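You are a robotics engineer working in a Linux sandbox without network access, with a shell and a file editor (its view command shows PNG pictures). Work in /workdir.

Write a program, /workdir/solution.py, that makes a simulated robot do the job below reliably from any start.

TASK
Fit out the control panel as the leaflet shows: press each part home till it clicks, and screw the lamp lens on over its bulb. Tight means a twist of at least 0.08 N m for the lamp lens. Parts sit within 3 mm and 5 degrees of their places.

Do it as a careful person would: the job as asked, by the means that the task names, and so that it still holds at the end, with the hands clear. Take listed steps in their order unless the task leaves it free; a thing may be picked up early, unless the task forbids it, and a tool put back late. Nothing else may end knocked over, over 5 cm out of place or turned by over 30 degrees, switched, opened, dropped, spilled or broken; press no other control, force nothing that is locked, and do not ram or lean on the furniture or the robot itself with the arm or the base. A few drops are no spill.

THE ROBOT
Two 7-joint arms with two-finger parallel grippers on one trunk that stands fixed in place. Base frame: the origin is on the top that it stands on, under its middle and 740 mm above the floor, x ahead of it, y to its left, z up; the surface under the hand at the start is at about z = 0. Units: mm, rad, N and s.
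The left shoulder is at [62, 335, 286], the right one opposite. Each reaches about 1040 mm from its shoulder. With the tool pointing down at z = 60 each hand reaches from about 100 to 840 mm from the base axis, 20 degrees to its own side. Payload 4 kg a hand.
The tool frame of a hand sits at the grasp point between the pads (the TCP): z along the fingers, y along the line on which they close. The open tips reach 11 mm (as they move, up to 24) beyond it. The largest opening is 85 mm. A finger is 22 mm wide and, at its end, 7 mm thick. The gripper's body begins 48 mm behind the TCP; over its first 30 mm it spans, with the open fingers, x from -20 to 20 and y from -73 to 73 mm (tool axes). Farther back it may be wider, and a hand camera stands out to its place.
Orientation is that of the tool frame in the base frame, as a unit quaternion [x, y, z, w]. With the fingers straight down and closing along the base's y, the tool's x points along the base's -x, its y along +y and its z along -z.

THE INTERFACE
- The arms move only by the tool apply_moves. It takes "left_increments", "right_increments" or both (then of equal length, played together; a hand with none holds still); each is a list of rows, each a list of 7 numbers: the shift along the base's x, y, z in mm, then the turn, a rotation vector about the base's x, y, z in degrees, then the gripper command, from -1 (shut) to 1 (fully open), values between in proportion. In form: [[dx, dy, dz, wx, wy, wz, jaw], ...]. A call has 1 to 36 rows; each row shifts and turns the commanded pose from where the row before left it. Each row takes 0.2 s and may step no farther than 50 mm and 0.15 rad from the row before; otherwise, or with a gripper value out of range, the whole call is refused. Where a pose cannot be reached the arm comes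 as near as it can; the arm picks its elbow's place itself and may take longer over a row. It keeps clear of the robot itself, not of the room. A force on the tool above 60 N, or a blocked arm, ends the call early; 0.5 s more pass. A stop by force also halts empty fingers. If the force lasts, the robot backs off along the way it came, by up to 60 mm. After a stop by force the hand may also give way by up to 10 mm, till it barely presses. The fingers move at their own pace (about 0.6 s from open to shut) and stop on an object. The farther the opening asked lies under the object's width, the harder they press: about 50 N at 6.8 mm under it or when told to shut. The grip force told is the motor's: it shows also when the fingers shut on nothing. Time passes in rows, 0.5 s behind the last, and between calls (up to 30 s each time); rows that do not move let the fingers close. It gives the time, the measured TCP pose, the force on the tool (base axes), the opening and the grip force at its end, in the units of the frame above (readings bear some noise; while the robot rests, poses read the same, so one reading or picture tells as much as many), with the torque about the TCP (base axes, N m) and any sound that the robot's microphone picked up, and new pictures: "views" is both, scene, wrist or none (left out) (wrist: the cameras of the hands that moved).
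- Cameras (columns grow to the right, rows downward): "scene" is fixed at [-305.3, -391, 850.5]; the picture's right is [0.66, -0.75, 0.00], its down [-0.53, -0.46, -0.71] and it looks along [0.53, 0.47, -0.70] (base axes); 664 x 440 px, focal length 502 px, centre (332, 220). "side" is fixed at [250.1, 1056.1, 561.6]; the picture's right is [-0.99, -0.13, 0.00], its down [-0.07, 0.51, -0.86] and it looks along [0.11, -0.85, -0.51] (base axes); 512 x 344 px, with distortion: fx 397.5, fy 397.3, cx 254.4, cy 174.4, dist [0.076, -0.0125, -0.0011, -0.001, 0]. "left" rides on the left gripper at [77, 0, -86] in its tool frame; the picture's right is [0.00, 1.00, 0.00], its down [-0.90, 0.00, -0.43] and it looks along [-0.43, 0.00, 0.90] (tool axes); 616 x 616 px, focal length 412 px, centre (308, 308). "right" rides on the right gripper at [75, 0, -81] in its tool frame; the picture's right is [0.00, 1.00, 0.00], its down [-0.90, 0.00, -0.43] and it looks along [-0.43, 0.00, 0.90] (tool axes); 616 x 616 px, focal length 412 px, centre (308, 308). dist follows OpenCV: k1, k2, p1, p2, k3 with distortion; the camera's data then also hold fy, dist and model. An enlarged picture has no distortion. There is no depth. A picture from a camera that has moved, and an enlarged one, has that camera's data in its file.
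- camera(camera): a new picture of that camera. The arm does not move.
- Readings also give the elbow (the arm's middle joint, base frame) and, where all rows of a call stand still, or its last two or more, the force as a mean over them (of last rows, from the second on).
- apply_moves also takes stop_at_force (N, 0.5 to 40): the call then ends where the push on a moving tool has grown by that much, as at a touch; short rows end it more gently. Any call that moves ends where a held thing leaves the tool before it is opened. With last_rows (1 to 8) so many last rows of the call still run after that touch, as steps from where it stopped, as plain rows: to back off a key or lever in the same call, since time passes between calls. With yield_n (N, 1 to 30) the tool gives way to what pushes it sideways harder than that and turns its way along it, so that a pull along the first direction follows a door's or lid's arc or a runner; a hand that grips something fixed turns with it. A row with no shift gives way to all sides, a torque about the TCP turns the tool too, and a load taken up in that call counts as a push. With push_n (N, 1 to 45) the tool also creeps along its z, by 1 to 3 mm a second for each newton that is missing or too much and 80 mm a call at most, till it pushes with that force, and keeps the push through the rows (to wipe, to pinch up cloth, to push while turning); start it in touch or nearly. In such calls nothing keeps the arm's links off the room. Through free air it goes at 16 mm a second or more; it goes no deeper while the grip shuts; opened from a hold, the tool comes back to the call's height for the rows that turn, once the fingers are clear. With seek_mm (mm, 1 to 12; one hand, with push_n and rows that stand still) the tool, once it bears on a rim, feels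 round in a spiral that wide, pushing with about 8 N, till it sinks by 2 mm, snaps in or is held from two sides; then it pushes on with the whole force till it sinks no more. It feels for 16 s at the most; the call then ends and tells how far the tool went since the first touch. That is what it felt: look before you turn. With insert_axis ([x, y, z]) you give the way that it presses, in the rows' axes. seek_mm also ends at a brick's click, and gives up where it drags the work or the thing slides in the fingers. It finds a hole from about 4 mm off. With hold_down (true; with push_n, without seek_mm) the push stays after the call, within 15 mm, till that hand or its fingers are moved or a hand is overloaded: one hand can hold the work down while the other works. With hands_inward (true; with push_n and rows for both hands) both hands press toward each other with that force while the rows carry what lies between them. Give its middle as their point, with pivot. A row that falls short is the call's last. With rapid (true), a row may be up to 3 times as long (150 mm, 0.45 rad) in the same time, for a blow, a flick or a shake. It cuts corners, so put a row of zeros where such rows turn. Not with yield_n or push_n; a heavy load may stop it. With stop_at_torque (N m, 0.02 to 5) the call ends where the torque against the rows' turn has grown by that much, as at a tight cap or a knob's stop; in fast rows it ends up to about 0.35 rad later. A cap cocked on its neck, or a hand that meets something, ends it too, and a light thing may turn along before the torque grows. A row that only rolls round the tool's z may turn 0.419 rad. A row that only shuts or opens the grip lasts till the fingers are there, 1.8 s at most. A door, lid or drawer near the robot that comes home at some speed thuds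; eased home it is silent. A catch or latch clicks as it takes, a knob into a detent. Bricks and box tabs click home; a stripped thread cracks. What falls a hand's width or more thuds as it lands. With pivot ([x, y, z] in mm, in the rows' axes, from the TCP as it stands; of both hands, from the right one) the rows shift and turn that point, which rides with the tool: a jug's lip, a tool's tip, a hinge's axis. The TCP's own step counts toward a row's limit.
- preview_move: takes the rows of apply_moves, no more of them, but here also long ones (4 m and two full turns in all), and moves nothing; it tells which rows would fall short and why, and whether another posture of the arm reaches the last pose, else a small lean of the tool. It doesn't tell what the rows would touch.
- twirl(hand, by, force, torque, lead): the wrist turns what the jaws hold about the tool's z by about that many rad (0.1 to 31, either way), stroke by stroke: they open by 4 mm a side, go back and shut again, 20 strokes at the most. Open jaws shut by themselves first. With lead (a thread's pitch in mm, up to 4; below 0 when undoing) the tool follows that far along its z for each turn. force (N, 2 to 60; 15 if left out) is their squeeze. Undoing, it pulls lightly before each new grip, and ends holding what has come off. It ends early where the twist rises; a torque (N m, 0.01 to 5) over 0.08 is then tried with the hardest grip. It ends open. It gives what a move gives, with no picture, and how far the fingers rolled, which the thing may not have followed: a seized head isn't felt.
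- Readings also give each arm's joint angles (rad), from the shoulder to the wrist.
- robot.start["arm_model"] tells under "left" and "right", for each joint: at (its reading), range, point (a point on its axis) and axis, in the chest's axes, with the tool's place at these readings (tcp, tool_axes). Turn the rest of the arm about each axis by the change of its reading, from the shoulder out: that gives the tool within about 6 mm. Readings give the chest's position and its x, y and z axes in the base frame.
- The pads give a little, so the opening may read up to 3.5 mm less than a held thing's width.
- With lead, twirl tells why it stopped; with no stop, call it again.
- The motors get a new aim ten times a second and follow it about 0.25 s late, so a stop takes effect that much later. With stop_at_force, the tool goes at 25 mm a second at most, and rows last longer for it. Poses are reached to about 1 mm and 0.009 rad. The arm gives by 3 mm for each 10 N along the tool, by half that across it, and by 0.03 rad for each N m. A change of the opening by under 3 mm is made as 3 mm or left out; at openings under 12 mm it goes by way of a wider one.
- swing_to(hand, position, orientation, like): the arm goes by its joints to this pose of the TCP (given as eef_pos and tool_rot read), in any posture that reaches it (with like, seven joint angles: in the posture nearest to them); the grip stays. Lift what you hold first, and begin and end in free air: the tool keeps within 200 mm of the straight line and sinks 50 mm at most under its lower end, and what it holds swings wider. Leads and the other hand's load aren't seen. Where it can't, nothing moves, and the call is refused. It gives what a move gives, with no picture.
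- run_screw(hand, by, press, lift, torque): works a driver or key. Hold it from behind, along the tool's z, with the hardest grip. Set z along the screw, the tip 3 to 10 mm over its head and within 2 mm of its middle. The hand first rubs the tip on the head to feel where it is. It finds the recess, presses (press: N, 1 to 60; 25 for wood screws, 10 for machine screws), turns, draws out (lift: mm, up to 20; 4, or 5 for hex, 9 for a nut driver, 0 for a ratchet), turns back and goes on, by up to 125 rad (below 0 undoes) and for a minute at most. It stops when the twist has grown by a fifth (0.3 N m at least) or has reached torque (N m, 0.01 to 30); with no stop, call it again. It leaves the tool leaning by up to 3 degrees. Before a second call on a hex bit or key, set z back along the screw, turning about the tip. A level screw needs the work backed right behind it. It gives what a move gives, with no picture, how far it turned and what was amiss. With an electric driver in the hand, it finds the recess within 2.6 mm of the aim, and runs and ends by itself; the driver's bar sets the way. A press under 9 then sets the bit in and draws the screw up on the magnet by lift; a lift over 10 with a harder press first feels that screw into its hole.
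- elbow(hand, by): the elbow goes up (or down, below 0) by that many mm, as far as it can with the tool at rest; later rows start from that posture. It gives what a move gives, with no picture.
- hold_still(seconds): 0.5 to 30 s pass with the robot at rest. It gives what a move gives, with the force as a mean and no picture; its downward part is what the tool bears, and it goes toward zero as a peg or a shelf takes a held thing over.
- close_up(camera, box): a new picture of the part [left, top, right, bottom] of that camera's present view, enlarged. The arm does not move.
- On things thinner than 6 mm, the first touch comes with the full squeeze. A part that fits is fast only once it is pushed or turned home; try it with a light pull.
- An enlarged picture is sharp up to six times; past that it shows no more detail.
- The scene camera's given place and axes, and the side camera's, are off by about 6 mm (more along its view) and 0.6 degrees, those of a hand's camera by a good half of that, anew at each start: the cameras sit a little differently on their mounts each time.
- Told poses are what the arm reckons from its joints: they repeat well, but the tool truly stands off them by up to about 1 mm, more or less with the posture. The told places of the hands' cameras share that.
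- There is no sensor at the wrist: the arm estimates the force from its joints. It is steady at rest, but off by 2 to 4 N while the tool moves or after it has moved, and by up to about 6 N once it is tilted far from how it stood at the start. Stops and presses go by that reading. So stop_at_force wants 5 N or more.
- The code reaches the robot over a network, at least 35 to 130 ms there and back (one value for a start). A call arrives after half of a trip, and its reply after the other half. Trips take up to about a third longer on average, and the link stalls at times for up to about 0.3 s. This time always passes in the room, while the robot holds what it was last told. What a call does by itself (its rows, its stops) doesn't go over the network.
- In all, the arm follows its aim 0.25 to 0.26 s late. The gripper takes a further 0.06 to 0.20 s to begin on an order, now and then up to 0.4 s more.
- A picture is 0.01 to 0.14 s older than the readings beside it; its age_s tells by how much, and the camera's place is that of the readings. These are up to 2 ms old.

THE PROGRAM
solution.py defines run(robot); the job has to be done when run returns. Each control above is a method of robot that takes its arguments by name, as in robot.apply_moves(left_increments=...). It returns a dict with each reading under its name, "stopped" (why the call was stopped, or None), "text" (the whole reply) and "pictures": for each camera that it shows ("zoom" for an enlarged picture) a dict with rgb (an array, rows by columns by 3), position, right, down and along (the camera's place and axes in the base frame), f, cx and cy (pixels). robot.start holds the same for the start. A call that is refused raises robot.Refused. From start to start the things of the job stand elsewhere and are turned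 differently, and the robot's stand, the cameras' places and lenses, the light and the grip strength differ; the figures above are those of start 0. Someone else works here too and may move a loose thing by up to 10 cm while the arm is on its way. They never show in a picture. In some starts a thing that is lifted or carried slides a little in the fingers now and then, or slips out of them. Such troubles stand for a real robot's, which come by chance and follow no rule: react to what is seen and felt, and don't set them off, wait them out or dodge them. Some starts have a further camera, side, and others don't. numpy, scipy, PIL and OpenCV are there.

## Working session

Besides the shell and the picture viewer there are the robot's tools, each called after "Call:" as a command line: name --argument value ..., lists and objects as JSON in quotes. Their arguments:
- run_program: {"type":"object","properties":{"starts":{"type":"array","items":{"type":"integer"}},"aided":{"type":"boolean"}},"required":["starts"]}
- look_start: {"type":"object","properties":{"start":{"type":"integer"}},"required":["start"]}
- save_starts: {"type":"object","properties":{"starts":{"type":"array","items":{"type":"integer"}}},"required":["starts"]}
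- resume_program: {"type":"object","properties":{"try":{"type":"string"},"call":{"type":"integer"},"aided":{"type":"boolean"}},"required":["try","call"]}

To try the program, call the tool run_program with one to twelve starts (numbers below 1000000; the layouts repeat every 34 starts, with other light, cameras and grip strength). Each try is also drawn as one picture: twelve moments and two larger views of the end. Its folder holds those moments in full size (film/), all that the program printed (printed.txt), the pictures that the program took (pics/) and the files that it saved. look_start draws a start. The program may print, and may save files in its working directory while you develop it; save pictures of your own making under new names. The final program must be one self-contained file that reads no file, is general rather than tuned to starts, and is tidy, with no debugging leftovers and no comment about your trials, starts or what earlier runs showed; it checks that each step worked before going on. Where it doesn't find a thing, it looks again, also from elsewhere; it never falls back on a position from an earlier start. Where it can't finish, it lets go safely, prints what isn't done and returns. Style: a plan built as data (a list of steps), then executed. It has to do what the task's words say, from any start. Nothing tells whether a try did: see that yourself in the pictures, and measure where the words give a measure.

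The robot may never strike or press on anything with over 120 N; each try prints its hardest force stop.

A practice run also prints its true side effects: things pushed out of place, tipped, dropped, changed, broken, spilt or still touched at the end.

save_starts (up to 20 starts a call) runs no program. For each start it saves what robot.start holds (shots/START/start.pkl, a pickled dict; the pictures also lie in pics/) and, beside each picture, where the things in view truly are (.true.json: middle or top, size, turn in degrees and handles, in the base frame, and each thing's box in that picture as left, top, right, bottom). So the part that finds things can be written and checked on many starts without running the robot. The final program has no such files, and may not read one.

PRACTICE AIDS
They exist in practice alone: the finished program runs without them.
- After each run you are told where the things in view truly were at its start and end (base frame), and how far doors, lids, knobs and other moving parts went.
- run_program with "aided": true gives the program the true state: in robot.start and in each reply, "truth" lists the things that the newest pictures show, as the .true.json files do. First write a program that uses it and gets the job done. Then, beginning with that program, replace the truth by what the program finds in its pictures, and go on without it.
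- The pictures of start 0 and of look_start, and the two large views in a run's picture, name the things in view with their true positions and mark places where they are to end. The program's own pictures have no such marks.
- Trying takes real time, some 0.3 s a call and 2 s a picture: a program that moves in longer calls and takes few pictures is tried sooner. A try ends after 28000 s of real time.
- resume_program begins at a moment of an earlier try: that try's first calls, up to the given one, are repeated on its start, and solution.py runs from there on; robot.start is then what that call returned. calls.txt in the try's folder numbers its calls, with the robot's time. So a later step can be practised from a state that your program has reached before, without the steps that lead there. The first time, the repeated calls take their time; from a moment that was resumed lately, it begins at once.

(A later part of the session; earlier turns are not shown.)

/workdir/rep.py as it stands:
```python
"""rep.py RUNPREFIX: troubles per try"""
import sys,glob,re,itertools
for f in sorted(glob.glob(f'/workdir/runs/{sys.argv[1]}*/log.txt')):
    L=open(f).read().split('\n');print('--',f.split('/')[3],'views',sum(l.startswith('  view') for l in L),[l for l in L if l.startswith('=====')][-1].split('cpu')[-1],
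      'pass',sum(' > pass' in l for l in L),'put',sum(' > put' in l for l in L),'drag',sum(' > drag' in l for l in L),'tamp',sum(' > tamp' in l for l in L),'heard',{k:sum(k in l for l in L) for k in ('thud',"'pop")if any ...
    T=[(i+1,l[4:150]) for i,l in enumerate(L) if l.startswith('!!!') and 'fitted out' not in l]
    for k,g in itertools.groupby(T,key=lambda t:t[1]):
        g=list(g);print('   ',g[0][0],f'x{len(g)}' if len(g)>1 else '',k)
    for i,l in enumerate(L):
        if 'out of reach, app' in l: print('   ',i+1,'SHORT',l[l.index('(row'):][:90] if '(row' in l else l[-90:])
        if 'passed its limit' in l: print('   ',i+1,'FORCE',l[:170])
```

Call:
run_program --starts '[18,25,27,28,29,30,31,32]' --aided true

```text
start 18: the program ran to its end; ended at 1464 s after 728 calls; force stops 0; side effects: none; picture: runs/022_start18/film.png
truly, at the start (base frame, mm): porcelain fuse middle [187.0, 706.0, 12.0], turned -61.0 degrees; porcelain fuse middle [200.0, 423.0, 14.0], turned 14.0 degrees; porcelain fuse middle [320.0, 705.0, 12.0], turned -133.0 degrees; link plug middle [333.0, 571.0, 7.0], turned -95.0 degrees; link plug middle [393.0, 451.0, 7.0], turned -43.0 degrees; blue relay middle [98.0, -23.0, 11.0], turned 52.0 degrees; blue relay middle [363.0, -48.0, 11.0], turned -99.0 degrees; blue relay middle [114.0, 55.0, 11.0], turned 119.0 degrees; brake timer middle [-9.0, -175.0, 22.0], turned 68.0 degrees; pilot bulb middle [316.0, 4.0, 7.0], turned -92.0 degrees; lamp lens middle [-41.0, 384.0, 15.0], turned 107.0 degrees; green button head middle [297.0, -228.0, 8.0], turned -68.0 degrees; black button head middle [139.0, -146.0, 8.0], turned 16.0 degrees; red button head middle [260.0, 43.0, 12.0], turned 0.0 degrees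; leaflet middle [555.0, 277.0, 133.0], turned -95.0 degrees; relay holder middle [264.0, -79.0, 9.0], turned -95.0 degrees
truly, at the end (base frame, mm): porcelain fuse middle [338.0, 303.0, 35.0], turned 90.0 degrees; porcelain fuse middle [338.0, 251.0, 35.0], turned 90.0 degrees; porcelain fuse middle [338.0, 355.0, 35.0], turned 90.0 degrees; link plug middle [338.0, 112.0, 30.0], turned 90.0 degrees; link plug middle [338.0, 182.0, 30.0], turned 90.0 degrees; blue relay middle [260.0, 299.0, 40.0], turned -90.0 degrees; blue relay middle [260.0, 243.0, 40.0], turned -90.0 degrees; blue relay middle [260.0, 355.0, 40.0], turned -90.0 degrees; brake timer middle [260.0, 146.0, 47.0], turned -90.0 degrees; pilot bulb middle [194.0, 352.0, 42.0], turned 155.0 degrees; lamp lens middle [194.0, 352.0, 46.0], turned -99.0 degrees; black button head middle [194.0, 192.0, 38.0], turned -74.0 degrees; red button head middle [194.0, 112.0, 42.0], turned 1.0 degrees; fuse holder middle [235.0, 540.0, 9.0], turned -90.0 degrees; leaflet middle [519.0, -700.0, 133.0], turned -90.0 degrees; cork gasket middle [265.0, -790.0, 16.0], turned -90.0 degrees
The panel is fitted out. | troubles 1 calls 722

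start 25: the program ran to its end; ended at 1226 s after 625 calls; force stops 0; side effects: none; picture: runs/022_start25/film.png
truly, at the start (base frame, mm): porcelain fuse middle [426.0, 439.0, 12.0], turned 81.0 degrees; porcelain fuse middle [449.0, 267.0, 12.0], turned -14.0 degrees; porcelain fuse middle [297.0, 454.0, 12.0], turned -77.0 degrees; link plug middle [109.0, 171.0, 7.0], turned -154.0 degrees; link plug middle [175.0, -51.0, 7.0], turned 76.0 degrees; blue relay middle [451.0, -403.0, 11.0], turned -149.0 degrees; blue relay middle [286.0, -54.0, 18.0], turned 180.0 degrees; blue relay middle [372.0, -202.0, 17.0], turned -59.0 degrees; brake timer middle [145.0, -445.0, 22.0], turned -51.0 degrees; pilot bulb middle [444.0, -302.0, 7.0], turned -101.0 degrees; lamp lens middle [98.0, 127.0, 15.0], turned -117.0 degrees; green button head middle [289.0, -214.0, 8.0], turned -64.0 degrees; black button head middle [142.0, -214.0, 8.0], turned -164.0 degrees; red button head middle [312.0, -461.0, 12.0], turned -78.0 degrees; leaflet middle [620.0, -18.0, 133.0], turned -88.0 degrees; fuse holder middle [199.0, 266.0, 9.0], turned -93.0 degrees
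truly, at the end (base frame, mm): porcelain fuse middle [388.0, 1.0, 35.0], turned 90.0 degrees; porcelain fuse middle [388.0, 53.0, 35.0], turned 90.0 degrees; porcelain fuse middle [388.0, 105.0, 35.0], turned 90.0 degrees; link plug middle [388.0, -138.0, 30.0], turned -90.0 degrees; link plug middle [388.0, -68.0, 30.0], turned 90.0 degrees; blue relay middle [310.0, 49.0, 40.0], turned -90.0 degrees; blue relay middle [310.0, -7.0, 40.0], turned 90.0 degrees; blue relay middle [310.0, 105.0, 40.0], turned -90.0 degrees; brake timer middle [310.0, -104.0, 47.0], turned -90.0 degrees; lamp lens middle [244.0, 102.0, 46.0], turned 153.0 degrees; green button head middle [244.0, 22.0, 38.0], turned -63.0 degrees; black button head middle [244.0, -58.0, 38.0], turned -134.0 degrees; red button head middle [244.0, -138.0, 42.0], turned 41.0 degrees; relay holder middle [330.0, -330.0, 9.0], turned -90.0 degrees
The panel is fitted out. | troubles 0 calls 622

start 27: the program ran to its end; ended at 1049 s after 568 calls; force stops 0; side effects: none; picture: runs/022_start27/film.png
truly, at the start (base frame, mm): porcelain fuse middle [77.0, 136.0, 12.0], turned -124.0 degrees; porcelain fuse middle [141.0, 209.0, 12.0], turned -111.0 degrees; porcelain fuse middle [450.0, 359.0, 12.0], turned 38.0 degrees; link plug middle [189.0, 299.0, 7.0], turned 175.0 degrees; link plug middle [146.0, 142.0, 7.0], turned 36.0 degrees; blue relay middle [333.0, -206.0, 11.0], turned -141.0 degrees; blue relay middle [442.0, -298.0, 11.0], turned 160.0 degrees; blue relay middle [348.0, -467.0, 11.0], turned 125.0 degrees; brake timer middle [165.0, -477.0, 22.0], turned -18.0 degrees; pilot bulb middle [91.0, -104.0, 7.0], turned 157.0 degrees; lamp lens middle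 [365.0, 460.0, 15.0], turned 176.0 degrees; green button head middle [121.0, -277.0, 8.0], turned 4.0 degrees; black button head middle [228.0, -344.0, 8.0], turned -151.0 degrees; red button head middle [139.0, 38.0, 12.0], turned 175.0 degrees; leaflet middle [608.0, 75.0, 133.0], turned -88.0 degrees; relay holder middle [330.0, -330.0, 9.0], turned -90.0 degrees
truly, at the end (base frame, mm): porcelain fuse middle [388.0, 53.0, 35.0], turned 90.0 degrees; porcelain fuse middle [388.0, 1.0, 35.0], turned -90.0 degrees; porcelain fuse middle [388.0, 105.0, 35.0], turned 90.0 degrees; link plug middle [388.0, -138.0, 30.0], turned 90.0 degrees; link plug middle [388.0, -68.0, 30.0], turned 90.0 degrees; blue relay middle [310.0, 105.0, 40.0], turned 90.0 degrees; blue relay middle [310.0, 49.0, 40.0], turned -90.0 degrees; blue relay middle [310.0, -7.0, 40.0], turned -90.0 degrees; brake timer middle [310.0, -104.0, 47.0], turned -90.0 degrees; pilot bulb middle [244.0, 102.0, 42.0], turned 180.0 degrees; lamp lens middle [244.0, 102.0, 46.0], turned 2.0 degrees; green button head middle [244.0, 22.0, 38.0], turned 4.0 degrees; black button head middle [244.0, -58.0, 38.0], turned -151.0 degrees; red button head middle [244.0, -138.0, 42.0], turned -125.0 degrees; fuse holder middle [281.0, 310.0, 9.0], turned -87.0 degrees
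The panel is fitted out. | troubles 0 calls 568

start 28: the program ran to its end; ended at 1355 s after 696 calls; force stops 0; side effects: none; picture: runs/022_start28/film.png
truly, at the start (base frame, mm): porcelain fuse middle [158.0, 373.0, 12.0], turned 128.0 degrees; porcelain fuse middle [422.0, 294.0, 12.0], turned -157.0 degrees; porcelain fuse middle [256.0, 516.0, 12.0], turned -55.0 degrees; link plug middle [383.0, 467.0, 7.0], turned 28.0 degrees; link plug middle [388.0, 377.0, 7.0], turned 67.0 degrees; blue relay middle [453.0, 88.0, 18.0], turned 0.0 degrees; blue relay middle [282.0, -369.0, 11.0], turned 151.0 degrees; blue relay middle [387.0, -108.0, 17.0], turned -106.0 degrees; brake timer middle [34.0, -214.0, 22.0], turned 145.0 degrees; lamp lens middle [152.0, 305.0, 15.0], turned 7.0 degrees; green button head middle [342.0, -117.0, 8.0], turned -125.0 degrees; black button head middle [458.0, -144.0, 8.0], turned 163.0 degrees; red button head middle [201.0, -138.0, 12.0], turned 151.0 degrees; leaflet middle [597.0, 145.0, 133.0], turned -85.0 degrees; relay holder middle [330.0, -230.0, 9.0], turned -90.0 degrees; fuse holder middle [285.0, 390.0, 9.0], turned -90.0 degrees
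truly, at the end (base frame, mm): porcelain fuse middle [388.0, 153.0, 35.0], turned 90.0 degrees; porcelain fuse middle [388.0, 205.0, 35.0], turned 90.0 degrees; porcelain fuse middle [388.0, 101.0, 35.0], turned 90.0 degrees; link plug middle [388.0, -38.0, 30.0], turned 90.0 degrees; link plug middle [388.0, 32.0, 30.0], turned 90.0 degrees; blue relay middle [310.0, 149.0, 40.0], turned -90.0 degrees; blue relay middle [310.0, 93.0, 40.0], turned -90.0 degrees; blue relay middle [310.0, 205.0, 40.0], turned -90.0 degrees; brake timer middle [310.0, -4.0, 47.0], turned -90.0 degrees; lamp lens middle [244.0, 202.0, 46.0], turned -100.0 degrees; green button head middle [244.0, 122.0, 38.0], turned -95.0 degrees; black button head middle [244.0, 42.0, 38.0], turned -137.0 degrees; red button head middle [244.0, -38.0, 42.0], turned -149.0 degrees; fuse holder middle [285.0, 390.0, 9.0], turned -90.0 degrees
The panel is fitted out. | troubles 3 calls 693

start 29: the program ran to its end; ended at 1099 s after 595 calls; force stops 0; side effects: none; picture: runs/022_start29/film.png
truly, at the start (base frame, mm): porcelain fuse middle [80.0, 167.0, 12.0], turned -47.0 degrees; porcelain fuse middle [206.0, 554.0, 12.0], turned 173.0 degrees; porcelain fuse middle [163.0, 199.0, 12.0], turned -20.0 degrees; link plug middle [210.0, 280.0, 7.0], turned -122.0 degrees; link plug middle [184.0, 111.0, 7.0], turned 94.0 degrees; blue relay middle [201.0, -373.0, 11.0], turned -25.0 degrees; blue relay middle [174.0, -145.0, 11.0], turned 21.0 degrees; blue relay middle [447.0, -279.0, 11.0], turned 134.0 degrees; brake timer middle [461.0, -184.0, 22.0], turned 134.0 degrees; pilot bulb middle [446.0, -56.0, 7.0], turned -64.0 degrees; lamp lens middle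 [480.0, 465.0, 15.0], turned 54.0 degrees; green button head middle [109.0, -2.0, 8.0], turned 37.0 degrees; black button head middle [200.0, -244.0, 8.0], turned 107.0 degrees; red button head middle [85.0, -206.0, 12.0], turned -73.0 degrees; leaflet middle [601.0, 150.0, 133.0], turned -83.0 degrees; relay holder middle [330.0, -230.0, 9.0], turned -90.0 degrees
truly, at the end (base frame, mm): porcelain fuse middle [388.0, 205.0, 35.0], turned 90.0 degrees; porcelain fuse middle [388.0, 101.0, 35.0], turned 90.0 degrees; porcelain fuse middle [388.0, 153.0, 35.0], turned 90.0 degrees; link plug middle [388.0, 32.0, 30.0], turned 90.0 degrees; link plug middle [388.0, -38.0, 30.0], turned 90.0 degrees; blue relay middle [310.0, 93.0, 40.0], turned -90.0 degrees; blue relay middle [310.0, 205.0, 40.0], turned -90.0 degrees; blue relay middle [310.0, 149.0, 40.0], turned -90.0 degrees; brake timer middle [310.0, -4.0, 47.0], turned -90.0 degrees; pilot bulb middle [244.0, 202.0, 42.0], turned -177.0 degrees; lamp lens middle [244.0, 202.0, 46.0], turned 95.0 degrees; green button head middle [244.0, 122.0, 38.0], turned 36.0 degrees; black button head middle [244.0, 42.0, 38.0], turned 108.0 degrees; red button head middle [244.0, -38.0, 42.0], turned -43.0 degrees; fuse holder middle [285.0, 391.0, 9.0], turned -90.0 degrees
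The panel is fitted out. | troubles 0 calls 593

start 30: the program ran to its end; ended at 1348 s after 733 calls; force stops 0; side effects: none; picture: runs/022_start30/film.png
truly, at the start (base frame, mm): porcelain fuse middle [507.0, 558.0, 12.0], turned -8.0 degrees; porcelain fuse middle [263.0, 369.0, 12.0], turned -8.0 degrees; porcelain fuse middle [364.0, 583.0, 12.0], turned 145.0 degrees; link plug middle [416.0, 353.0, 19.0], turned 178.0 degrees; link plug middle [140.0, 450.0, 7.0], turned 22.0 degrees; blue relay middle [454.0, -58.0, 11.0], turned -177.0 degrees; blue relay middle [435.0, 66.0, 30.0], turned 111.0 degrees; blue relay middle [280.0, -267.0, 11.0], turned -150.0 degrees; brake timer middle [470.0, -159.0, 22.0], turned 79.0 degrees; pilot bulb middle [552.0, -74.0, 7.0], turned 176.0 degrees; lamp lens middle [402.0, 439.0, 15.0], turned -109.0 degrees; green button head middle [97.0, -83.0, 8.0], turned -106.0 degrees; black button head middle [205.0, -38.0, 8.0], turned -68.0 degrees; red button head middle [142.0, 61.0, 12.0], turned 167.0 degrees; relay holder middle [330.0, -130.0, 9.0], turned -90.0 degrees; leaflet middle [588.0, 214.0, 133.0], turned -86.0 degrees
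truly, at the end (base frame, mm): porcelain fuse middle [388.0, 253.0, 35.0], turned 90.0 degrees; porcelain fuse middle [388.0, 201.0, 35.0], turned 90.0 degrees; porcelain fuse middle [388.0, 305.0, 35.0], turned 90.0 degrees; link plug middle [388.0, 62.0, 30.0], turned 90.0 degrees; link plug middle [388.0, 132.0, 31.0], turned 90.0 degrees; blue relay middle [310.0, 305.0, 40.0], turned 90.0 degrees; blue relay middle [310.0, 193.0, 40.0], turned 90.0 degrees; blue relay middle [311.0, 249.0, 41.0], turned -90.0 degrees; brake timer middle [310.0, 96.0, 47.0], turned -90.0 degrees; lamp lens middle [244.0, 302.0, 46.0], turned -179.0 degrees; green button head middle [244.0, 222.0, 38.0], turned -165.0 degrees; black button head middle [244.0, 142.0, 38.0], turned -37.0 degrees; red button head middle [244.0, 62.0, 42.0], turned 166.0 degrees; fuse holder middle [268.0, 528.0, 9.0], turned -81.0 degrees; leaflet middle [569.0, -750.0, 133.0], turned -90.0 degrees; cork gasket middle [315.0, -840.0, 16.0], turned -90.0 degrees
The panel is fitted out. | troubles 2 calls 732

start 31: the program ran to its end; ended at 1198 s after 632 calls; force stops 0; side effects: none; picture: runs/022_start31/film.png
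truly, at the start (base frame, mm): porcelain fuse middle [392.0, 504.0, 12.0], turned -52.0 degrees; porcelain fuse middle [198.0, 264.0, 15.0], turned 132.0 degrees; porcelain fuse middle [207.0, 509.0, 12.0], turned 79.0 degrees; link plug middle [470.0, 322.0, 7.0], turned -132.0 degrees; link plug middle [310.0, 48.0, 15.0], turned 90.0 degrees; blue relay middle [284.0, -326.0, 11.0], turned -171.0 degrees; blue relay middle [440.0, -105.0, 13.0], turned -17.0 degrees; blue relay middle [328.0, -109.0, 14.0], turned -3.0 degrees; brake timer middle [177.0, -322.0, 22.0], turned 84.0 degrees; pilot bulb middle [345.0, -351.0, 7.0], turned -92.0 degrees; lamp lens middle [391.0, 284.0, 15.0], turned -151.0 degrees; green button head middle [219.0, -171.0, 8.0], turned 135.0 degrees; black button head middle [368.0, -406.0, 8.0], turned -21.0 degrees; red button head middle [136.0, -84.0, 12.0], turned 13.0 degrees; relay holder middle [337.0, -234.0, 9.0], turned -96.0 degrees; leaflet middle [604.0, -5.0, 133.0], turned -84.0 degrees
truly, at the end (base frame, mm): porcelain fuse middle [388.0, 101.0, 35.0], turned 90.0 degrees; porcelain fuse middle [388.0, 153.0, 35.0], turned 90.0 degrees; porcelain fuse middle [388.0, 205.0, 35.0], turned 90.0 degrees; link plug middle [388.0, -38.0, 30.0], turned -90.0 degrees; link plug middle [388.0, 32.0, 30.0], turned 90.0 degrees; blue relay middle [310.0, 149.0, 40.0], turned -90.0 degrees; blue relay middle [310.0, 93.0, 40.0], turned -90.0 degrees; blue relay middle [310.0, 205.0, 40.0], turned 90.0 degrees; brake timer middle [310.0, -4.0, 47.0], turned -90.0 degrees; pilot bulb middle [244.0, 202.0, 42.0], turned -120.0 degrees; lamp lens middle [244.0, 202.0, 46.0], turned -176.0 degrees; green button head middle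 [244.0, 122.0, 38.0], turned 165.0 degrees; black button head middle [244.0, 42.0, 38.0], turned 99.0 degrees; red button head middle [244.0, -38.0, 42.0], turned 73.0 degrees; fuse holder middle [285.0, 390.0, 9.0], turned -90.0 degrees
The panel is fitted out. | troubles 0 calls 631

start 32: the program ran to its end; ended at 1098 s after 578 calls; force stops 0; side effects: none; picture: runs/022_start32/film.png
truly, at the start (base frame, mm): porcelain fuse middle [468.0, 181.0, 12.0], turned 14.0 degrees; porcelain fuse middle [100.0, 7.0, 12.0], turned 115.0 degrees; porcelain fuse middle [117.0, 146.0, 12.0], turned 115.0 degrees; link plug middle [178.0, -87.0, 7.0], turned -90.0 degrees; link plug middle [318.0, -40.0, 7.0], turned 163.0 degrees; blue relay middle [396.0, -373.0, 30.0], turned -2.0 degrees; blue relay middle [427.0, -544.0, 11.0], turned -123.0 degrees; blue relay middle [168.0, -535.0, 11.0], turned -148.0 degrees; brake timer middle [117.0, -435.0, 22.0], turned -119.0 degrees; pilot bulb middle [444.0, -480.0, 7.0], turned 179.0 degrees; lamp lens middle [217.0, 248.0, 15.0], turned 147.0 degrees; green button head middle [104.0, -538.0, 8.0], turned 152.0 degrees; black button head middle [139.0, -328.0, 8.0], turned 169.0 degrees; red button head middle [93.0, -228.0, 12.0], turned -15.0 degrees; leaflet middle [568.0, -196.0, 133.0], turned -87.0 degrees; relay holder middle [330.0, -530.0, 9.0], turned -90.0 degrees
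truly, at the end (base frame, mm): porcelain fuse middle [388.0, -199.0, 35.0], turned 90.0 degrees; porcelain fuse middle [388.0, -95.0, 35.0], turned 90.0 degrees; porcelain fuse middle [388.0, -147.0, 35.0], turned 90.0 degrees; link plug middle [388.0, -268.0, 30.0], turned 90.0 degrees; link plug middle [388.0, -338.0, 31.0], turned 90.0 degrees; blue relay middle [310.0, -207.0, 40.0], turned -90.0 degrees; blue relay middle [310.0, -95.0, 40.0], turned -90.0 degrees; blue relay middle [310.0, -151.0, 40.0], turned -90.0 degrees; brake timer middle [310.0, -304.0, 47.0], turned -90.0 degrees; pilot bulb middle [244.0, -98.0, 42.0], turned -90.0 degrees; lamp lens middle [244.0, -98.0, 46.0], turned 93.0 degrees; green button head middle [244.0, -178.0, 38.0], turned -57.0 degrees; black button head middle [244.0, -258.0, 38.0], turned -160.0 degrees; red button head middle [244.0, -338.0, 42.0], turned 25.0 degrees; relay holder middle [330.0, -530.0, 9.0], turned -90.0 degrees; leaflet middle [579.0, 720.0, 133.0], turned -90.0 degrees
The panel is fitted out. | troubles 1 calls 574
```

```bash
cd /workdir; cp -r src src_022; python3 rep.py 022; grep -A14 "press in the green" runs/022_start18/log.txt | cut -c1-200 | head -5;  grep "snap" runs/022_start18/log.txt | wc -l
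```

```text
-- 022_start18 views 82  110 call 719 pass 13 put 4 drag 1 tamp 0 heard {}
    70  press in link plug 1 of 2: the left hand closed to 0 mm, not on the link plug as planned
-- 022_start25 views 75  86 call 620 pass 11 put 3 drag 0 tamp 0 heard {}
-- 022_start27 views 70  80 call 566 pass 11 put 1 drag 0 tamp 0 heard {}
-- 022_start28 views 84  114 call 691 pass 13 put 2 drag 3 tamp 0 heard {}
    266  press in the timer: the right hand finds no way to [ -68. -155.   92.]
    271  press in the timer: the left hand finds no way to [ -68. -155.   92.]
    484  press in the bulb: the bulb isn't where it was
-- 022_start29 views 73  85 call 590 pass 11 put 1 drag 0 tamp 0 heard {}
-- 022_start30 views 103  113 call 729 pass 11 put 3 drag 0 tamp 0 heard {}
    258  press in fuse 3 of 3: the fuse has left the left hand
    449  press in relay 1 of 3: the relay has left the left hand
-- 022_start31 views 86  98 call 629 pass 10 put 2 drag 0 tamp 0 heard {}
-- 022_start32 views 70  91 call 572 pass 9 put 1 drag 0 tamp 0 heard {}
    577  press in the black button: the left hand met something on its way to the black button
    574 SHORT (row 12: the arm would meet the robot's body; short by 5.0 mm and 0.0 rad)")]
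===== press in the green button cpu 102 call 653
 > pick_up green button [ 298. -228.   10.] None
  [654 1349s] swing right   -> [251.3 401.3 512.6] F[ 4.  2. -3.] w58.0/0  
  [655 1352s] swing right   -> [158.  226.2 501.7] F[4. 0. 2.] w58.0/0  
  [656 1354s] swing right   -> [373.6  24.7 262.8] F[ 2.  1. -3.] w58.0/0  
13
```

View /workdir/runs/022_start18/film.png

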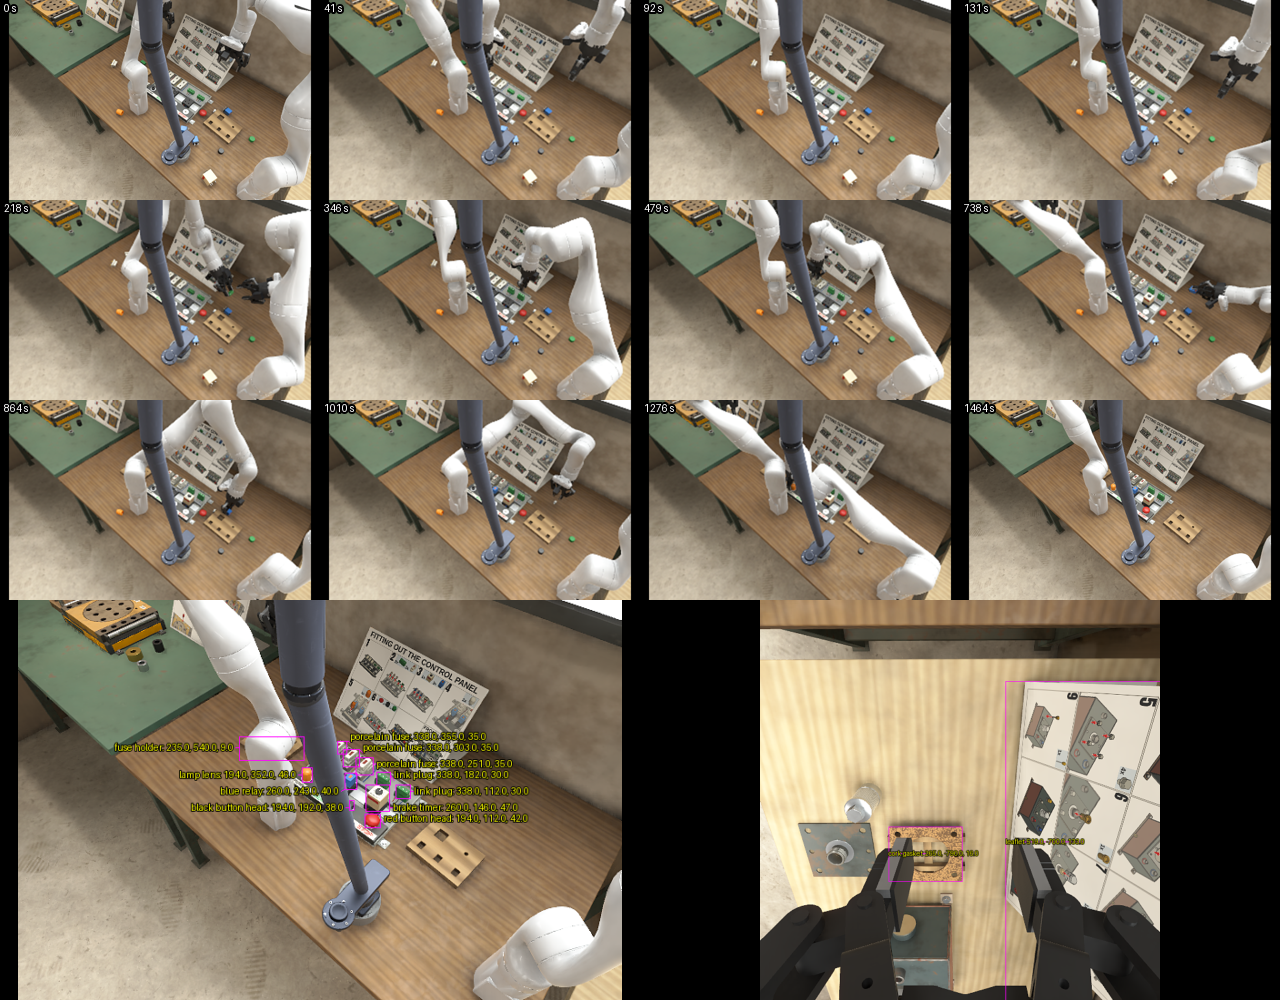

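```bash
cd /workdir && cat src/50_vision.py
```

```text
ALBEDO = {"wood": 0.0, "grey": 0.48, "white": 0.75, "pine": 0.4}
BEARINGS = 8
EDGE_WORTH = 5.0
WOBBLE = np.array([0.3, 0.3, 0.3, 0.0006, 0.0006, 0.0006])
MOUNT_SPREAD = np.array([5, 5, 10, 0.01, 0.01, 0.01])


def spread_of(mm, degrees):
    return np.r_[np.broadcast_to(mm, 3), np.radians(np.broadcast_to(degrees, 3))]


def screens(blocks):
    """Blocks as (solids, pose) pairs, for what only hides things."""
    return [([Solid((CORNERS[:, None] * b[12:15] + b[15] * FACINGS).reshape(-1, 3), None)],
             pose(b[3:12].reshape(3, 3).T, b[:3])) for b in blocks]


class Camera:
    """A pinhole camera and a picture of it."""

    def __init__(self, T, f, centre, rgb):
        self.pose, self.f, self.centre, self.rgb = T, f, centre, rgb
        self.size = np.array(rgb.shape[1::-1])

    @property
    def eye(self):
        return self.pose[:3, 3]

    def project(self, points):
        local = (points - self.eye) @ self.pose[:3, :3]
        return local[..., :2] / np.maximum(local[..., 2:], 1) * self.f + self.centre, local[..., 2]

    def rays(self, pixels):
        return np.concatenate([(pixels - self.centre) / self.f, np.ones((*pixels.shape[:-1], 1))], -1) @ self.pose[:3, :3].T


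class View(Camera):
    """A picture at the resolution for searching, and what the known things lead one to expect in its pixels."""

    def __init__(self, picture, hand, distance):
        axes = np.column_stack([picture[name] for name in ("right", "down", "along")])
        self.told = pose(Rotation.from_matrix(axes).as_matrix(), picture["position"])
        rgb, centre = np.ascontiguousarray(picture["rgb"][..., :3]), np.array([picture["cx"], picture["cy"]])
        self.sharp = Camera(self.told, picture["f"], centre - 0.5, rgb)
        shrink = max(1, round(0.5 * picture["f"] / distance))
        rgb = cv2.resize(rgb, None, fx=1 / shrink, fy=1 / shrink, interpolation=cv2.INTER_AREA)
        super().__init__(self.told, picture["f"] / shrink, centre / shrink - 0.5, rgb)
        self.hand, self.scale, self.cast, self.robot, self.open_light = hand, self.f / distance, np.zeros(2), [], True
        self.edges = self.edge_maps()

    def mounted(self, mount):
        self.pose = self.sharp.pose = self.told @ mount
        return self

    def lookup(self, points):
        """The pixel of each point, and whether the point shows there."""
        pixels, depth = self.project(points)
        u, v = np.moveaxis(np.clip(pixels + 0.5, 0, self.size - 1).astype(int), -1, 0)
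        inside = ((pixels >= 0) & (pixels <= self.size - 1)).all(-1) & (depth > 20)
        return (v, u), inside & (depth < self.depth[v, u] + 2.5)

    def edge_maps(self):
        """Per bearing of an edge's normal, how near each pixel lies to such an edge, less what is usual around it."""
        image = cv2.GaussianBlur(cv2.log(self.rgb.astype(np.float32) + 30), (0, 0), 0.8)
        dx, dy = (cv2.Sobel(image, -1, *order, scale=1 / 8) for order in ((1, 0), (0, 1)))
        xx, yy, xy = (dx * dx).mean(2), (dy * dy).mean(2), (dx * dy).mean(2)
        angle, slope = 0.5 * np.arctan2(2 * xy, xx - yy), 1000 * np.sqrt(xx + yy)
        found = cv2.Canny(*((slope * wave(angle)).astype(np.int16) for wave in (np.cos, np.sin)), 22, 45, L2gradient=True)
        maps, window = [], 2 * int(12 * self.scale) + 1
        for k in range(BEARINGS):
            apart = (found == 0) | (np.cos(2 * angle - 2 * math.pi * k / BEARINGS) < 0.75)
            distance = cv2.distanceTransform(apart.astype(np.uint8), cv2.DIST_L2, 3)
            distance = np.minimum(distance / max(1.2, 0.9 * self.scale), 50)
            near = 0.7 / (1 + distance ** 2) + 0.45 / (1 + (distance / 3) ** 2)
            maps.append((100 * (near - cv2.blur(near, (window, window)) - 0.15)).astype(np.int8))
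        return np.array(maps)

    def expect(self, things):
        """Work out depth and material in each pixel from (solids, pose) pairs."""
        self.depth = np.full(self.size[::-1], 3000, np.float32)
        self.label = np.full(self.size[::-1], UNKNOWN, np.uint8)
        for solids, T in things + self.robot:
            self.draw(solids, T)
        a, b, light = self.tones()
        light = light - self.lighting(a, b, light)
        blown = np.clip((self.rgb.min(2) - np.float32(238)) / 14, 0, 1)
        self.tone = tone_index(a * (1 - blown), b * (1 - blown), light + blown * np.maximum(0.95 - light, 0))
        return self.explain()

    def draw(self, solids, T):
        eye = apply(inverse(T), self.eye)
        for solid in solids:
            pixels, depth = self.project(apply(T, solid.corners))
            left, top = np.clip(pixels.min(0), 0, self.size).astype(int)
            right, bottom = np.clip(pixels.max(0) + 2, 0, self.size).astype(int)
            if depth.max() < 20 or right - left < 2 or bottom - top < 2:
                continue
            columns, rows = (right - left + 1) // 2, (bottom - top + 1) // 2
            grid = np.stack(np.meshgrid(left - 0.5 + (np.arange(columns) + 0.5) * (right - left) / columns,
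                                        top - 0.5 + (np.arange(rows) + 0.5) * (bottom - top) / rows), -1)
            depth = solid.entry(eye, self.rays(grid).reshape(-1, 3) @ T[:3, :3]).reshape(rows, columns)
            depth = cv2.resize(depth.astype(np.float32), (right - left, bottom - top), interpolation=cv2.INTER_NEAREST_EXACT)
            nearer = depth < self.depth[top:bottom, left:right] + 0.3
            self.depth[top:bottom, left:right][nearer] = depth[nearer]
            self.label[top:bottom, left:right][nearer] = MATERIALS.index(solid.material) if solid.material else UNKNOWN

    def tones(self):
        """Two ratios between the colours, and the brightness, all as logarithms."""
        red, green, blue = cv2.split(cv2.log(cv2.GaussianBlur(self.rgb.astype(np.float32), (0, 0), 0.6) + 12))
        return red - green - np.float32(self.cast[0]), green - blue - np.float32(self.cast[1]), (red + green + blue) / 3

    def lighting(self, a, b, light):
        """How bright the bench's wood would be around each pixel."""
        usual = np.array([(*COLOURS[name][:2], ALBEDO.get(name, np.nan)) for name in MATERIALS] + [(0, 0, np.nan)], np.float32)
        miss = np.dstack([a, b, light])[::6, ::6] - usual[self.label[::6, ::6]]
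        level = miss[..., 2]
        known = np.isfinite(level) & (np.hypot(miss[..., 0], miss[..., 1]) < 0.15)
        if known.mean() < 0.08:
            return np.float32(np.median(light) - 0.2)
        field = np.full_like(level, np.median(level[known]))
        level = np.where(known, level, field)
        for tolerance, blur in ((0.3, 22 * self.scale), (0.15, 14 * self.scale), (0.1, 8 * self.scale)):
            weight = known / (1 + ((level - field) / tolerance) ** 2) ** 2 + np.float32(1e-3)
            field = cv2.GaussianBlur(weight * level, (0, 0), blur) / cv2.GaussianBlur(weight, (0, 0), blur)
        return cv2.resize(field, tuple(map(int, self.size)))

    def explain(self):
        """How well each pixel suits what is expected there or just beside it, as a logarithm."""
        usual = np.zeros(self.label.shape, np.float32)
        for k in np.flatnonzero(np.bincount(self.label.ravel())):
            near = cv2.dilate((self.label == k).astype(np.uint8), np.ones((5, 5), np.uint8)) > 0
            suits = SUITS[k, UP if MATERIALS[k] in ("wood", "paper") else ANY_SLOPE].take(self.tone[near]) if k < UNKNOWN else 0.8
            usual[near] = np.maximum(usual[near], suits)
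        self.usual = np.log((usual if self.open_light else 0 * usual + 0.15) + np.float32(0.2))
        return self

    def reach(self, x, y, z):
        """For points in the camera's axes: their pixels' flat indices, and whether they show."""
        scale = np.float32(self.f) / np.maximum(z, 20)
        u, v = x * scale + np.float32(self.centre[0] + 0.5), y * scale + np.float32(self.centre[1] + 0.5)
        inside = (u >= 0) & (u < self.size[0]) & (v >= 0) & (v < self.size[1]) & (z > 20)
        index = (v.astype(np.int32) * int(self.size[0]) + u.astype(np.int32)) * inside
        return index, inside & (z < self.depth.take(index) + 2.5)


def evidence(model, poses, view):
    """For each pose: the evidence of colours, that of edges, and the area of the model that shows."""
    results = []
    for batch in np.array_split(poses.astype(np.float32), 1 + len(poses) // 300):
        local = inverse(view.pose).astype(np.float32) @ batch
        R, t = local[:, :3, :3], local[:, :3, 3]
        toward = unit(-np.einsum("nji,nj->ni", R, t) - model.middle).astype(np.float32)
        side = (toward @ model.DIRECTIONS.T).argmax(1)
        index, shown = view.reach(*(R[:, i] @ model.points.T + t[:, i, None] for i in range(3)))
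        weight = np.maximum(toward @ model.normals.T, 0) * model.shown[side] * shown
        rise = batch[:, 2, :3] @ model.normals.T
        shade = sum((rise > slope).astype(np.int32) for slope in SLOPES) if view.open_light else IN_HAND
        gain = FAVOUR.take((model.materials * len(SHADES) + shade) * FAVOUR.shape[2] + view.tone.take(index))
        colours = (weight * (gain - view.usual.take(index))).sum(1)
        x, y, z = (R @ model.edges[side].swapaxes(1, 2) + t[..., None]).swapaxes(0, 1)
        dx, dy, dz = (R @ model.tangents[side].swapaxes(1, 2)).swapaxes(0, 1)
        index, shown = view.reach(x, y, z)
        bearing = (np.arctan2(x * dz - dx * z, dy * z - y * dz) * (BEARINGS / math.pi) + BEARINGS + 0.5).astype(np.int32)
        edges = (view.edges.take(bearing % BEARINGS * view.depth.size + index) * model.lengths[side] * shown).sum(1)
        results.append([colours, edges * EDGE_WORTH / 100, weight.sum(1)])
    return np.hstack(results)


def judge(model, poses, views):
    """The evidence for each pose, less charges for sinking into the bench and for an unlikely attitude."""
    sunk = np.maximum(-1.5 - (poses[:, 2, :3] @ model.points.T).min(1) - poses[:, 2, 3], 0) * (model.radius < 60)
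    colours, edges, area = sum(evidence(model, poses, view) for view in views)
    return colours + edges - area * (0.1 * sunk + 0.15 * model.upright * np.minimum(4 * (1 - poses[:, 2, 2]), 1))


def climb(model, poses, views, spread, rounds=8, tries=24, axes=None, keep=1.0):
    """Improve each pose by ever smaller random steps; gives the poses, best first, and their scores."""
    poses, axes = np.array(poses).reshape(-1, 4, 4), np.eye(3) if axes is None else axes
    for k in range(rounds):
        steps = RANDOM.normal(0, 1, (len(poses), tries, 6)) * spread * 0.75 ** k * RANDOM.uniform(0.2, 1, (len(poses), tries, 1))
        steps[:, 0] = 0
        turns = Rotation.from_rotvec(steps[..., 3:].reshape(-1, 3) @ axes.T).as_matrix()
        trial = poses.repeat(tries, 0)
        middles = trial[:, :3, :3] @ model.middle + trial[:, :3, 3] + steps[..., :3].reshape(-1, 3) @ axes.T
        turns = turns @ trial[:, :3, :3]
        trial = poses_of(turns, middles - turns @ model.middle)
        scores = judge(model, trial, views).reshape(-1, tries)
        order = np.argsort(-scores.max(1))[:math.ceil(keep * len(poses))]
        poses, scores = trial.reshape(-1, tries, 4, 4)[order, scores.argmax(1)[order]], scores.max(1)[order]
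    return poses, scores


def outline(model, T, view):
    """Points on the model's visible edges, and the edges' normals in the sharp picture."""
    camera, solids = view.sharp, []
    for solid in model.solids:
        pixels, depth = camera.project(apply(T, solid.corners))
        if depth.min() > 20 and (pixels.max(0) > 0).all() and (pixels.min(0) < camera.size).all():
            solids.append(solid)
    if not solids:
        return np.empty((0, 3)), np.empty((0, 2))
    local = inverse(T) @ view.pose
    points, tangents, lengths = contour(solids, local[:3, 3], local[:3, 2], spacing=0.8 if model.radius < 60 else 3.0)
    pixels, depth = camera.project(apply(T, points))
    normals = unit(camera.project(apply(T, points + 0.1 * tangents))[0] - pixels)[:, ::-1] * [1, -1]
    keep = (lengths > 0) & ((pixels > 5) & (pixels < camera.size - 6)).all(1)
    for side in (-2, 2):
        u, v = np.clip((pixels + 0.5) * view.f / camera.f + side * normals, 0, view.size - 1).astype(int).T
        keep &= depth < view.depth[v, u] + 5
    return points[keep], normals[keep]


def find_edges(model, T, view, reach):
    """Edge points of the model, the planes through the camera in which the picture has them, and their contrast."""
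    points, normals = outline(model, T, view)
    if not len(points):
        return points, points, np.empty(0)
    camera = view.sharp
    pixels, depth = camera.project(apply(T, points))
    reach = float(np.clip(reach * camera.f / np.median(depth), 1.5, 40))
    offsets = np.arange(-math.ceil(reach) - 2, math.ceil(reach) + 2.1, 0.5)
    image, profile = cv2.GaussianBlur(camera.rgb.astype(np.float32), (0, 0), 0.7), 0
    for along in (-1.5, 0, 1.5):
        line = ((pixels + along * normals[:, ::-1] * [1, -1])[:, None] + offsets[:, None] * normals[:, None]).astype(np.float32)
        profile = profile + cv2.remap(image, line[..., 0], line[..., 1], cv2.INTER_LINEAR, borderMode=cv2.BORDER_REPLICATE) / 3
    slope = np.linalg.norm(profile[:, 4:] - profile[:, :-4], axis=2)
    before, here, after, offsets = slope[:, :-2], slope[:, 1:-1], slope[:, 2:], offsets[3:-3]
    merit = ((here >= before) & (here > after)) * np.minimum(here, 40) * np.exp(-0.5 * (offsets / (0.6 * reach)) ** 2)
    best = np.arange(len(points)), merit.argmax(1)
    offset = offsets[best[1]] + 0.25 * (before - after)[best] / np.minimum((before - 2 * here + after)[best], -1e-6)
    planes = unit(np.column_stack([camera.f * normals, -(normals * (pixels - camera.centre)).sum(1) - offset]))
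    return points, planes, np.where(merit[best] > 0, here[best], 0)


def adjust(found, views, start, axes, spread, tolerances, state=None, mounts=False):
    """Least squares for a step of the thing about the axes, a wobble of each view and a step of each camera mount."""
    count = len(views)
    prior = np.r_[spread, np.tile(WOBBLE, count), np.tile(MOUNT_SPREAD * (1 if mounts else 1e-4), 2)] ** -2.0
    state = np.zeros(len(prior)) if state is None else state
    for tolerance in tolerances:
        centred = axes @ nudge(state)
        T = centred @ inverse(axes) @ start
        normal, pull = np.diag(prior), prior * state
        for k, (view, (points, planes, contrast)) in enumerate(zip(views, found)):
            own, mount = np.arange(6) + 6 * (k + 1), np.arange(6) + 6 * (count + 1 + (view.hand == "right"))
            camera = view.pose @ nudge(state[own] + state[mount])
            local = apply(inverse(camera) @ T, points)
            miss = (planes * local).sum(1)
            facing = planes @ camera[:3, :3].T @ axes[:3, :3]
            lever = (apply(T, points) - centred[:3, 3]) @ axes[:3, :3]
            by_camera = -np.hstack([planes, np.cross(local, planes)])
            J = np.hstack([facing, np.cross(lever, facing), by_camera, by_camera])
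            scale = np.maximum(tolerance, 0.45 * local[:, 2] / view.sharp.f)
            weight = 0.15 * np.clip(contrast / 12 - 0.3, 0, 1) / scale ** 2 / (1 + (miss / scale) ** 2) ** 2
            columns = np.r_[np.arange(6), own, mount]
            normal[np.ix_(columns, columns)] += J.T @ (J * weight[:, None])
            pull[columns] += J.T @ (weight * miss)
        state = state - np.linalg.solve(normal, pull)
    return axes @ nudge(state) @ inverse(axes) @ start, state


def fit(model, start, views, reaches, spread, axes=None, guess=None):
    """The pose near start at which the model's edges lie on the pictures' edges, and the share of them that does."""
    axes = pose(None, apply(start, model.middle)) if axes is None else axes
    T = start if guess is None else guess
    state = np.r_[step_of(inverse(axes) @ T @ inverse(start) @ axes), np.zeros(6 * len(views) + 12)]
    for reach in reaches:
        seen = [view.pose @ inverse(view.pose @ nudge(state[6 * k + 6:6 * k + 12])) @ T for k, view in enumerate(views)]
        found = [find_edges(model, S, view, reach) for S, view in zip(seen, views)]
        T, state = adjust(found, views, start, axes, spread, reach * np.array([0.8, 0.5, 0.3, 0.3]), state)
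    shares = []
    for k, (view, (points, planes, contrast)) in enumerate(zip(views, found)):
        local = apply(inverse(view.pose @ nudge(state[6 * k + 6:6 * k + 12])) @ T, points)
        close = np.abs((planes * local).sum(1)) < np.maximum(0.35, 0.8 * local[:, 2] / view.sharp.f)
        shares += list(close * np.clip(contrast / 10 - 0.3, 0, 1))
    return T, sum(shares) / (len(shares) + 5)


CUBE_TURNS = Rotation.create_group("O").as_matrix()
LYING_TURNS = np.array([turn(Z, yaw) @ R for yaw in range(0, 90, 10) for R in CUBE_TURNS])


def centred(model, turns, middles):
    return poses_of(turns, middles - turns @ model.middle)


def best_poses(model, poses, views, count):
    return poses[np.argsort(-judge(model, poses, views))[:count]]


def sharpen(model, poses, views, reaches=(2, 1.5, 1, 0.6)):
    """Fit the edges from several poses; gives the fit that explains most, and the share of its edges that show."""
    fits = [fit(model, T, views, reaches, spread_of(3, 8)) for T in poses]
    matched = [(share - 0.4) * sum(len(outline(model, T, view)[0]) for view in views) for T, share in fits]
    return fits[np.argmax(judge(model, np.array([T for T, _ in fits]), views) + 10 * np.array(matched))]


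def flipped(model, T, views):
    """The best fit among the turns of a part that leave the bulk of it where it is."""
    turns = [R for R in CUBE_TURNS if np.abs(np.abs(R) @ model.size - model.size).max() < 2.5]
    return sharpen(model, [T @ about(model.middle, R) for R in turns], views, (1.5, 1, 0.6))


def locate(model, middle, views, guesses=(), breadth=1):
    """The pose of a part that lies about at this place in any attitude, and the share of its edges that show."""
    lying = centred(model, LYING_TURNS, middle)
    lying[:, 2, 3] = -(LYING_TURNS[:, 2] @ model.corners.T).min(1)
    anyhow = centred(model, Rotation.from_quat(RANDOM.normal(size=(900, 4))).as_matrix(), middle)
    seeds = [best_poses(model, poses, views, 20) for poses in (anyhow, lying)]
    poses, _ = climb(model, np.vstack(seeds), views, spread_of(5, 12), 8, 16, keep=0.7 + 0.03 * breadth)
    first, _ = sharpen(model, [*poses[:breadth], *guesses], views, (4, 2.5, 1.5, 1))
    turned = centred(model, first[:3, :3] @ CUBE_TURNS, apply(first, model.middle))
    poses, _ = climb(model, np.vstack([turned, poses]), views, spread_of(2.5, 8), 7, 16, keep=0.75)
    return sharpen(model, [first, *poses[:2 + breadth // 2]], views)


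def pinpoint(model, T, views):
    """Like locate, but again and again till the edges fit well or nothing better turns up."""
    start, share, same = T, 0, 0
    for _ in range(6):
        middle = apply(start if share < 0.5 else T, model.middle) + RANDOM.normal(0, 2, 3)
        T, better = flipped(model, locate(model, middle, views, [T], 6)[0], views)
        same, share = same + 1 if better < share + 0.02 else 0, better
        if share > 0.84 - 0.12 * same:
            break
    return T, share


def track(model, T, views, axes, spread):
    """Follow a part that is expected at the pose T, give or take the spread; gives its pose and share of edges."""
    axes = pose(axes, apply(T, model.middle))
    poses, _ = climb(model, [T] * 6, views, 2 * spread, 8, 24, axes[:3, :3], 0.8)
    fits = [fit(model, T, views, (1.5, 1, 0.7, 0.6), spread, axes, guess) for guess in (T, poses[0])]
    return fits[int(fits[1][1] > fits[0][1] + 0.04)]
```

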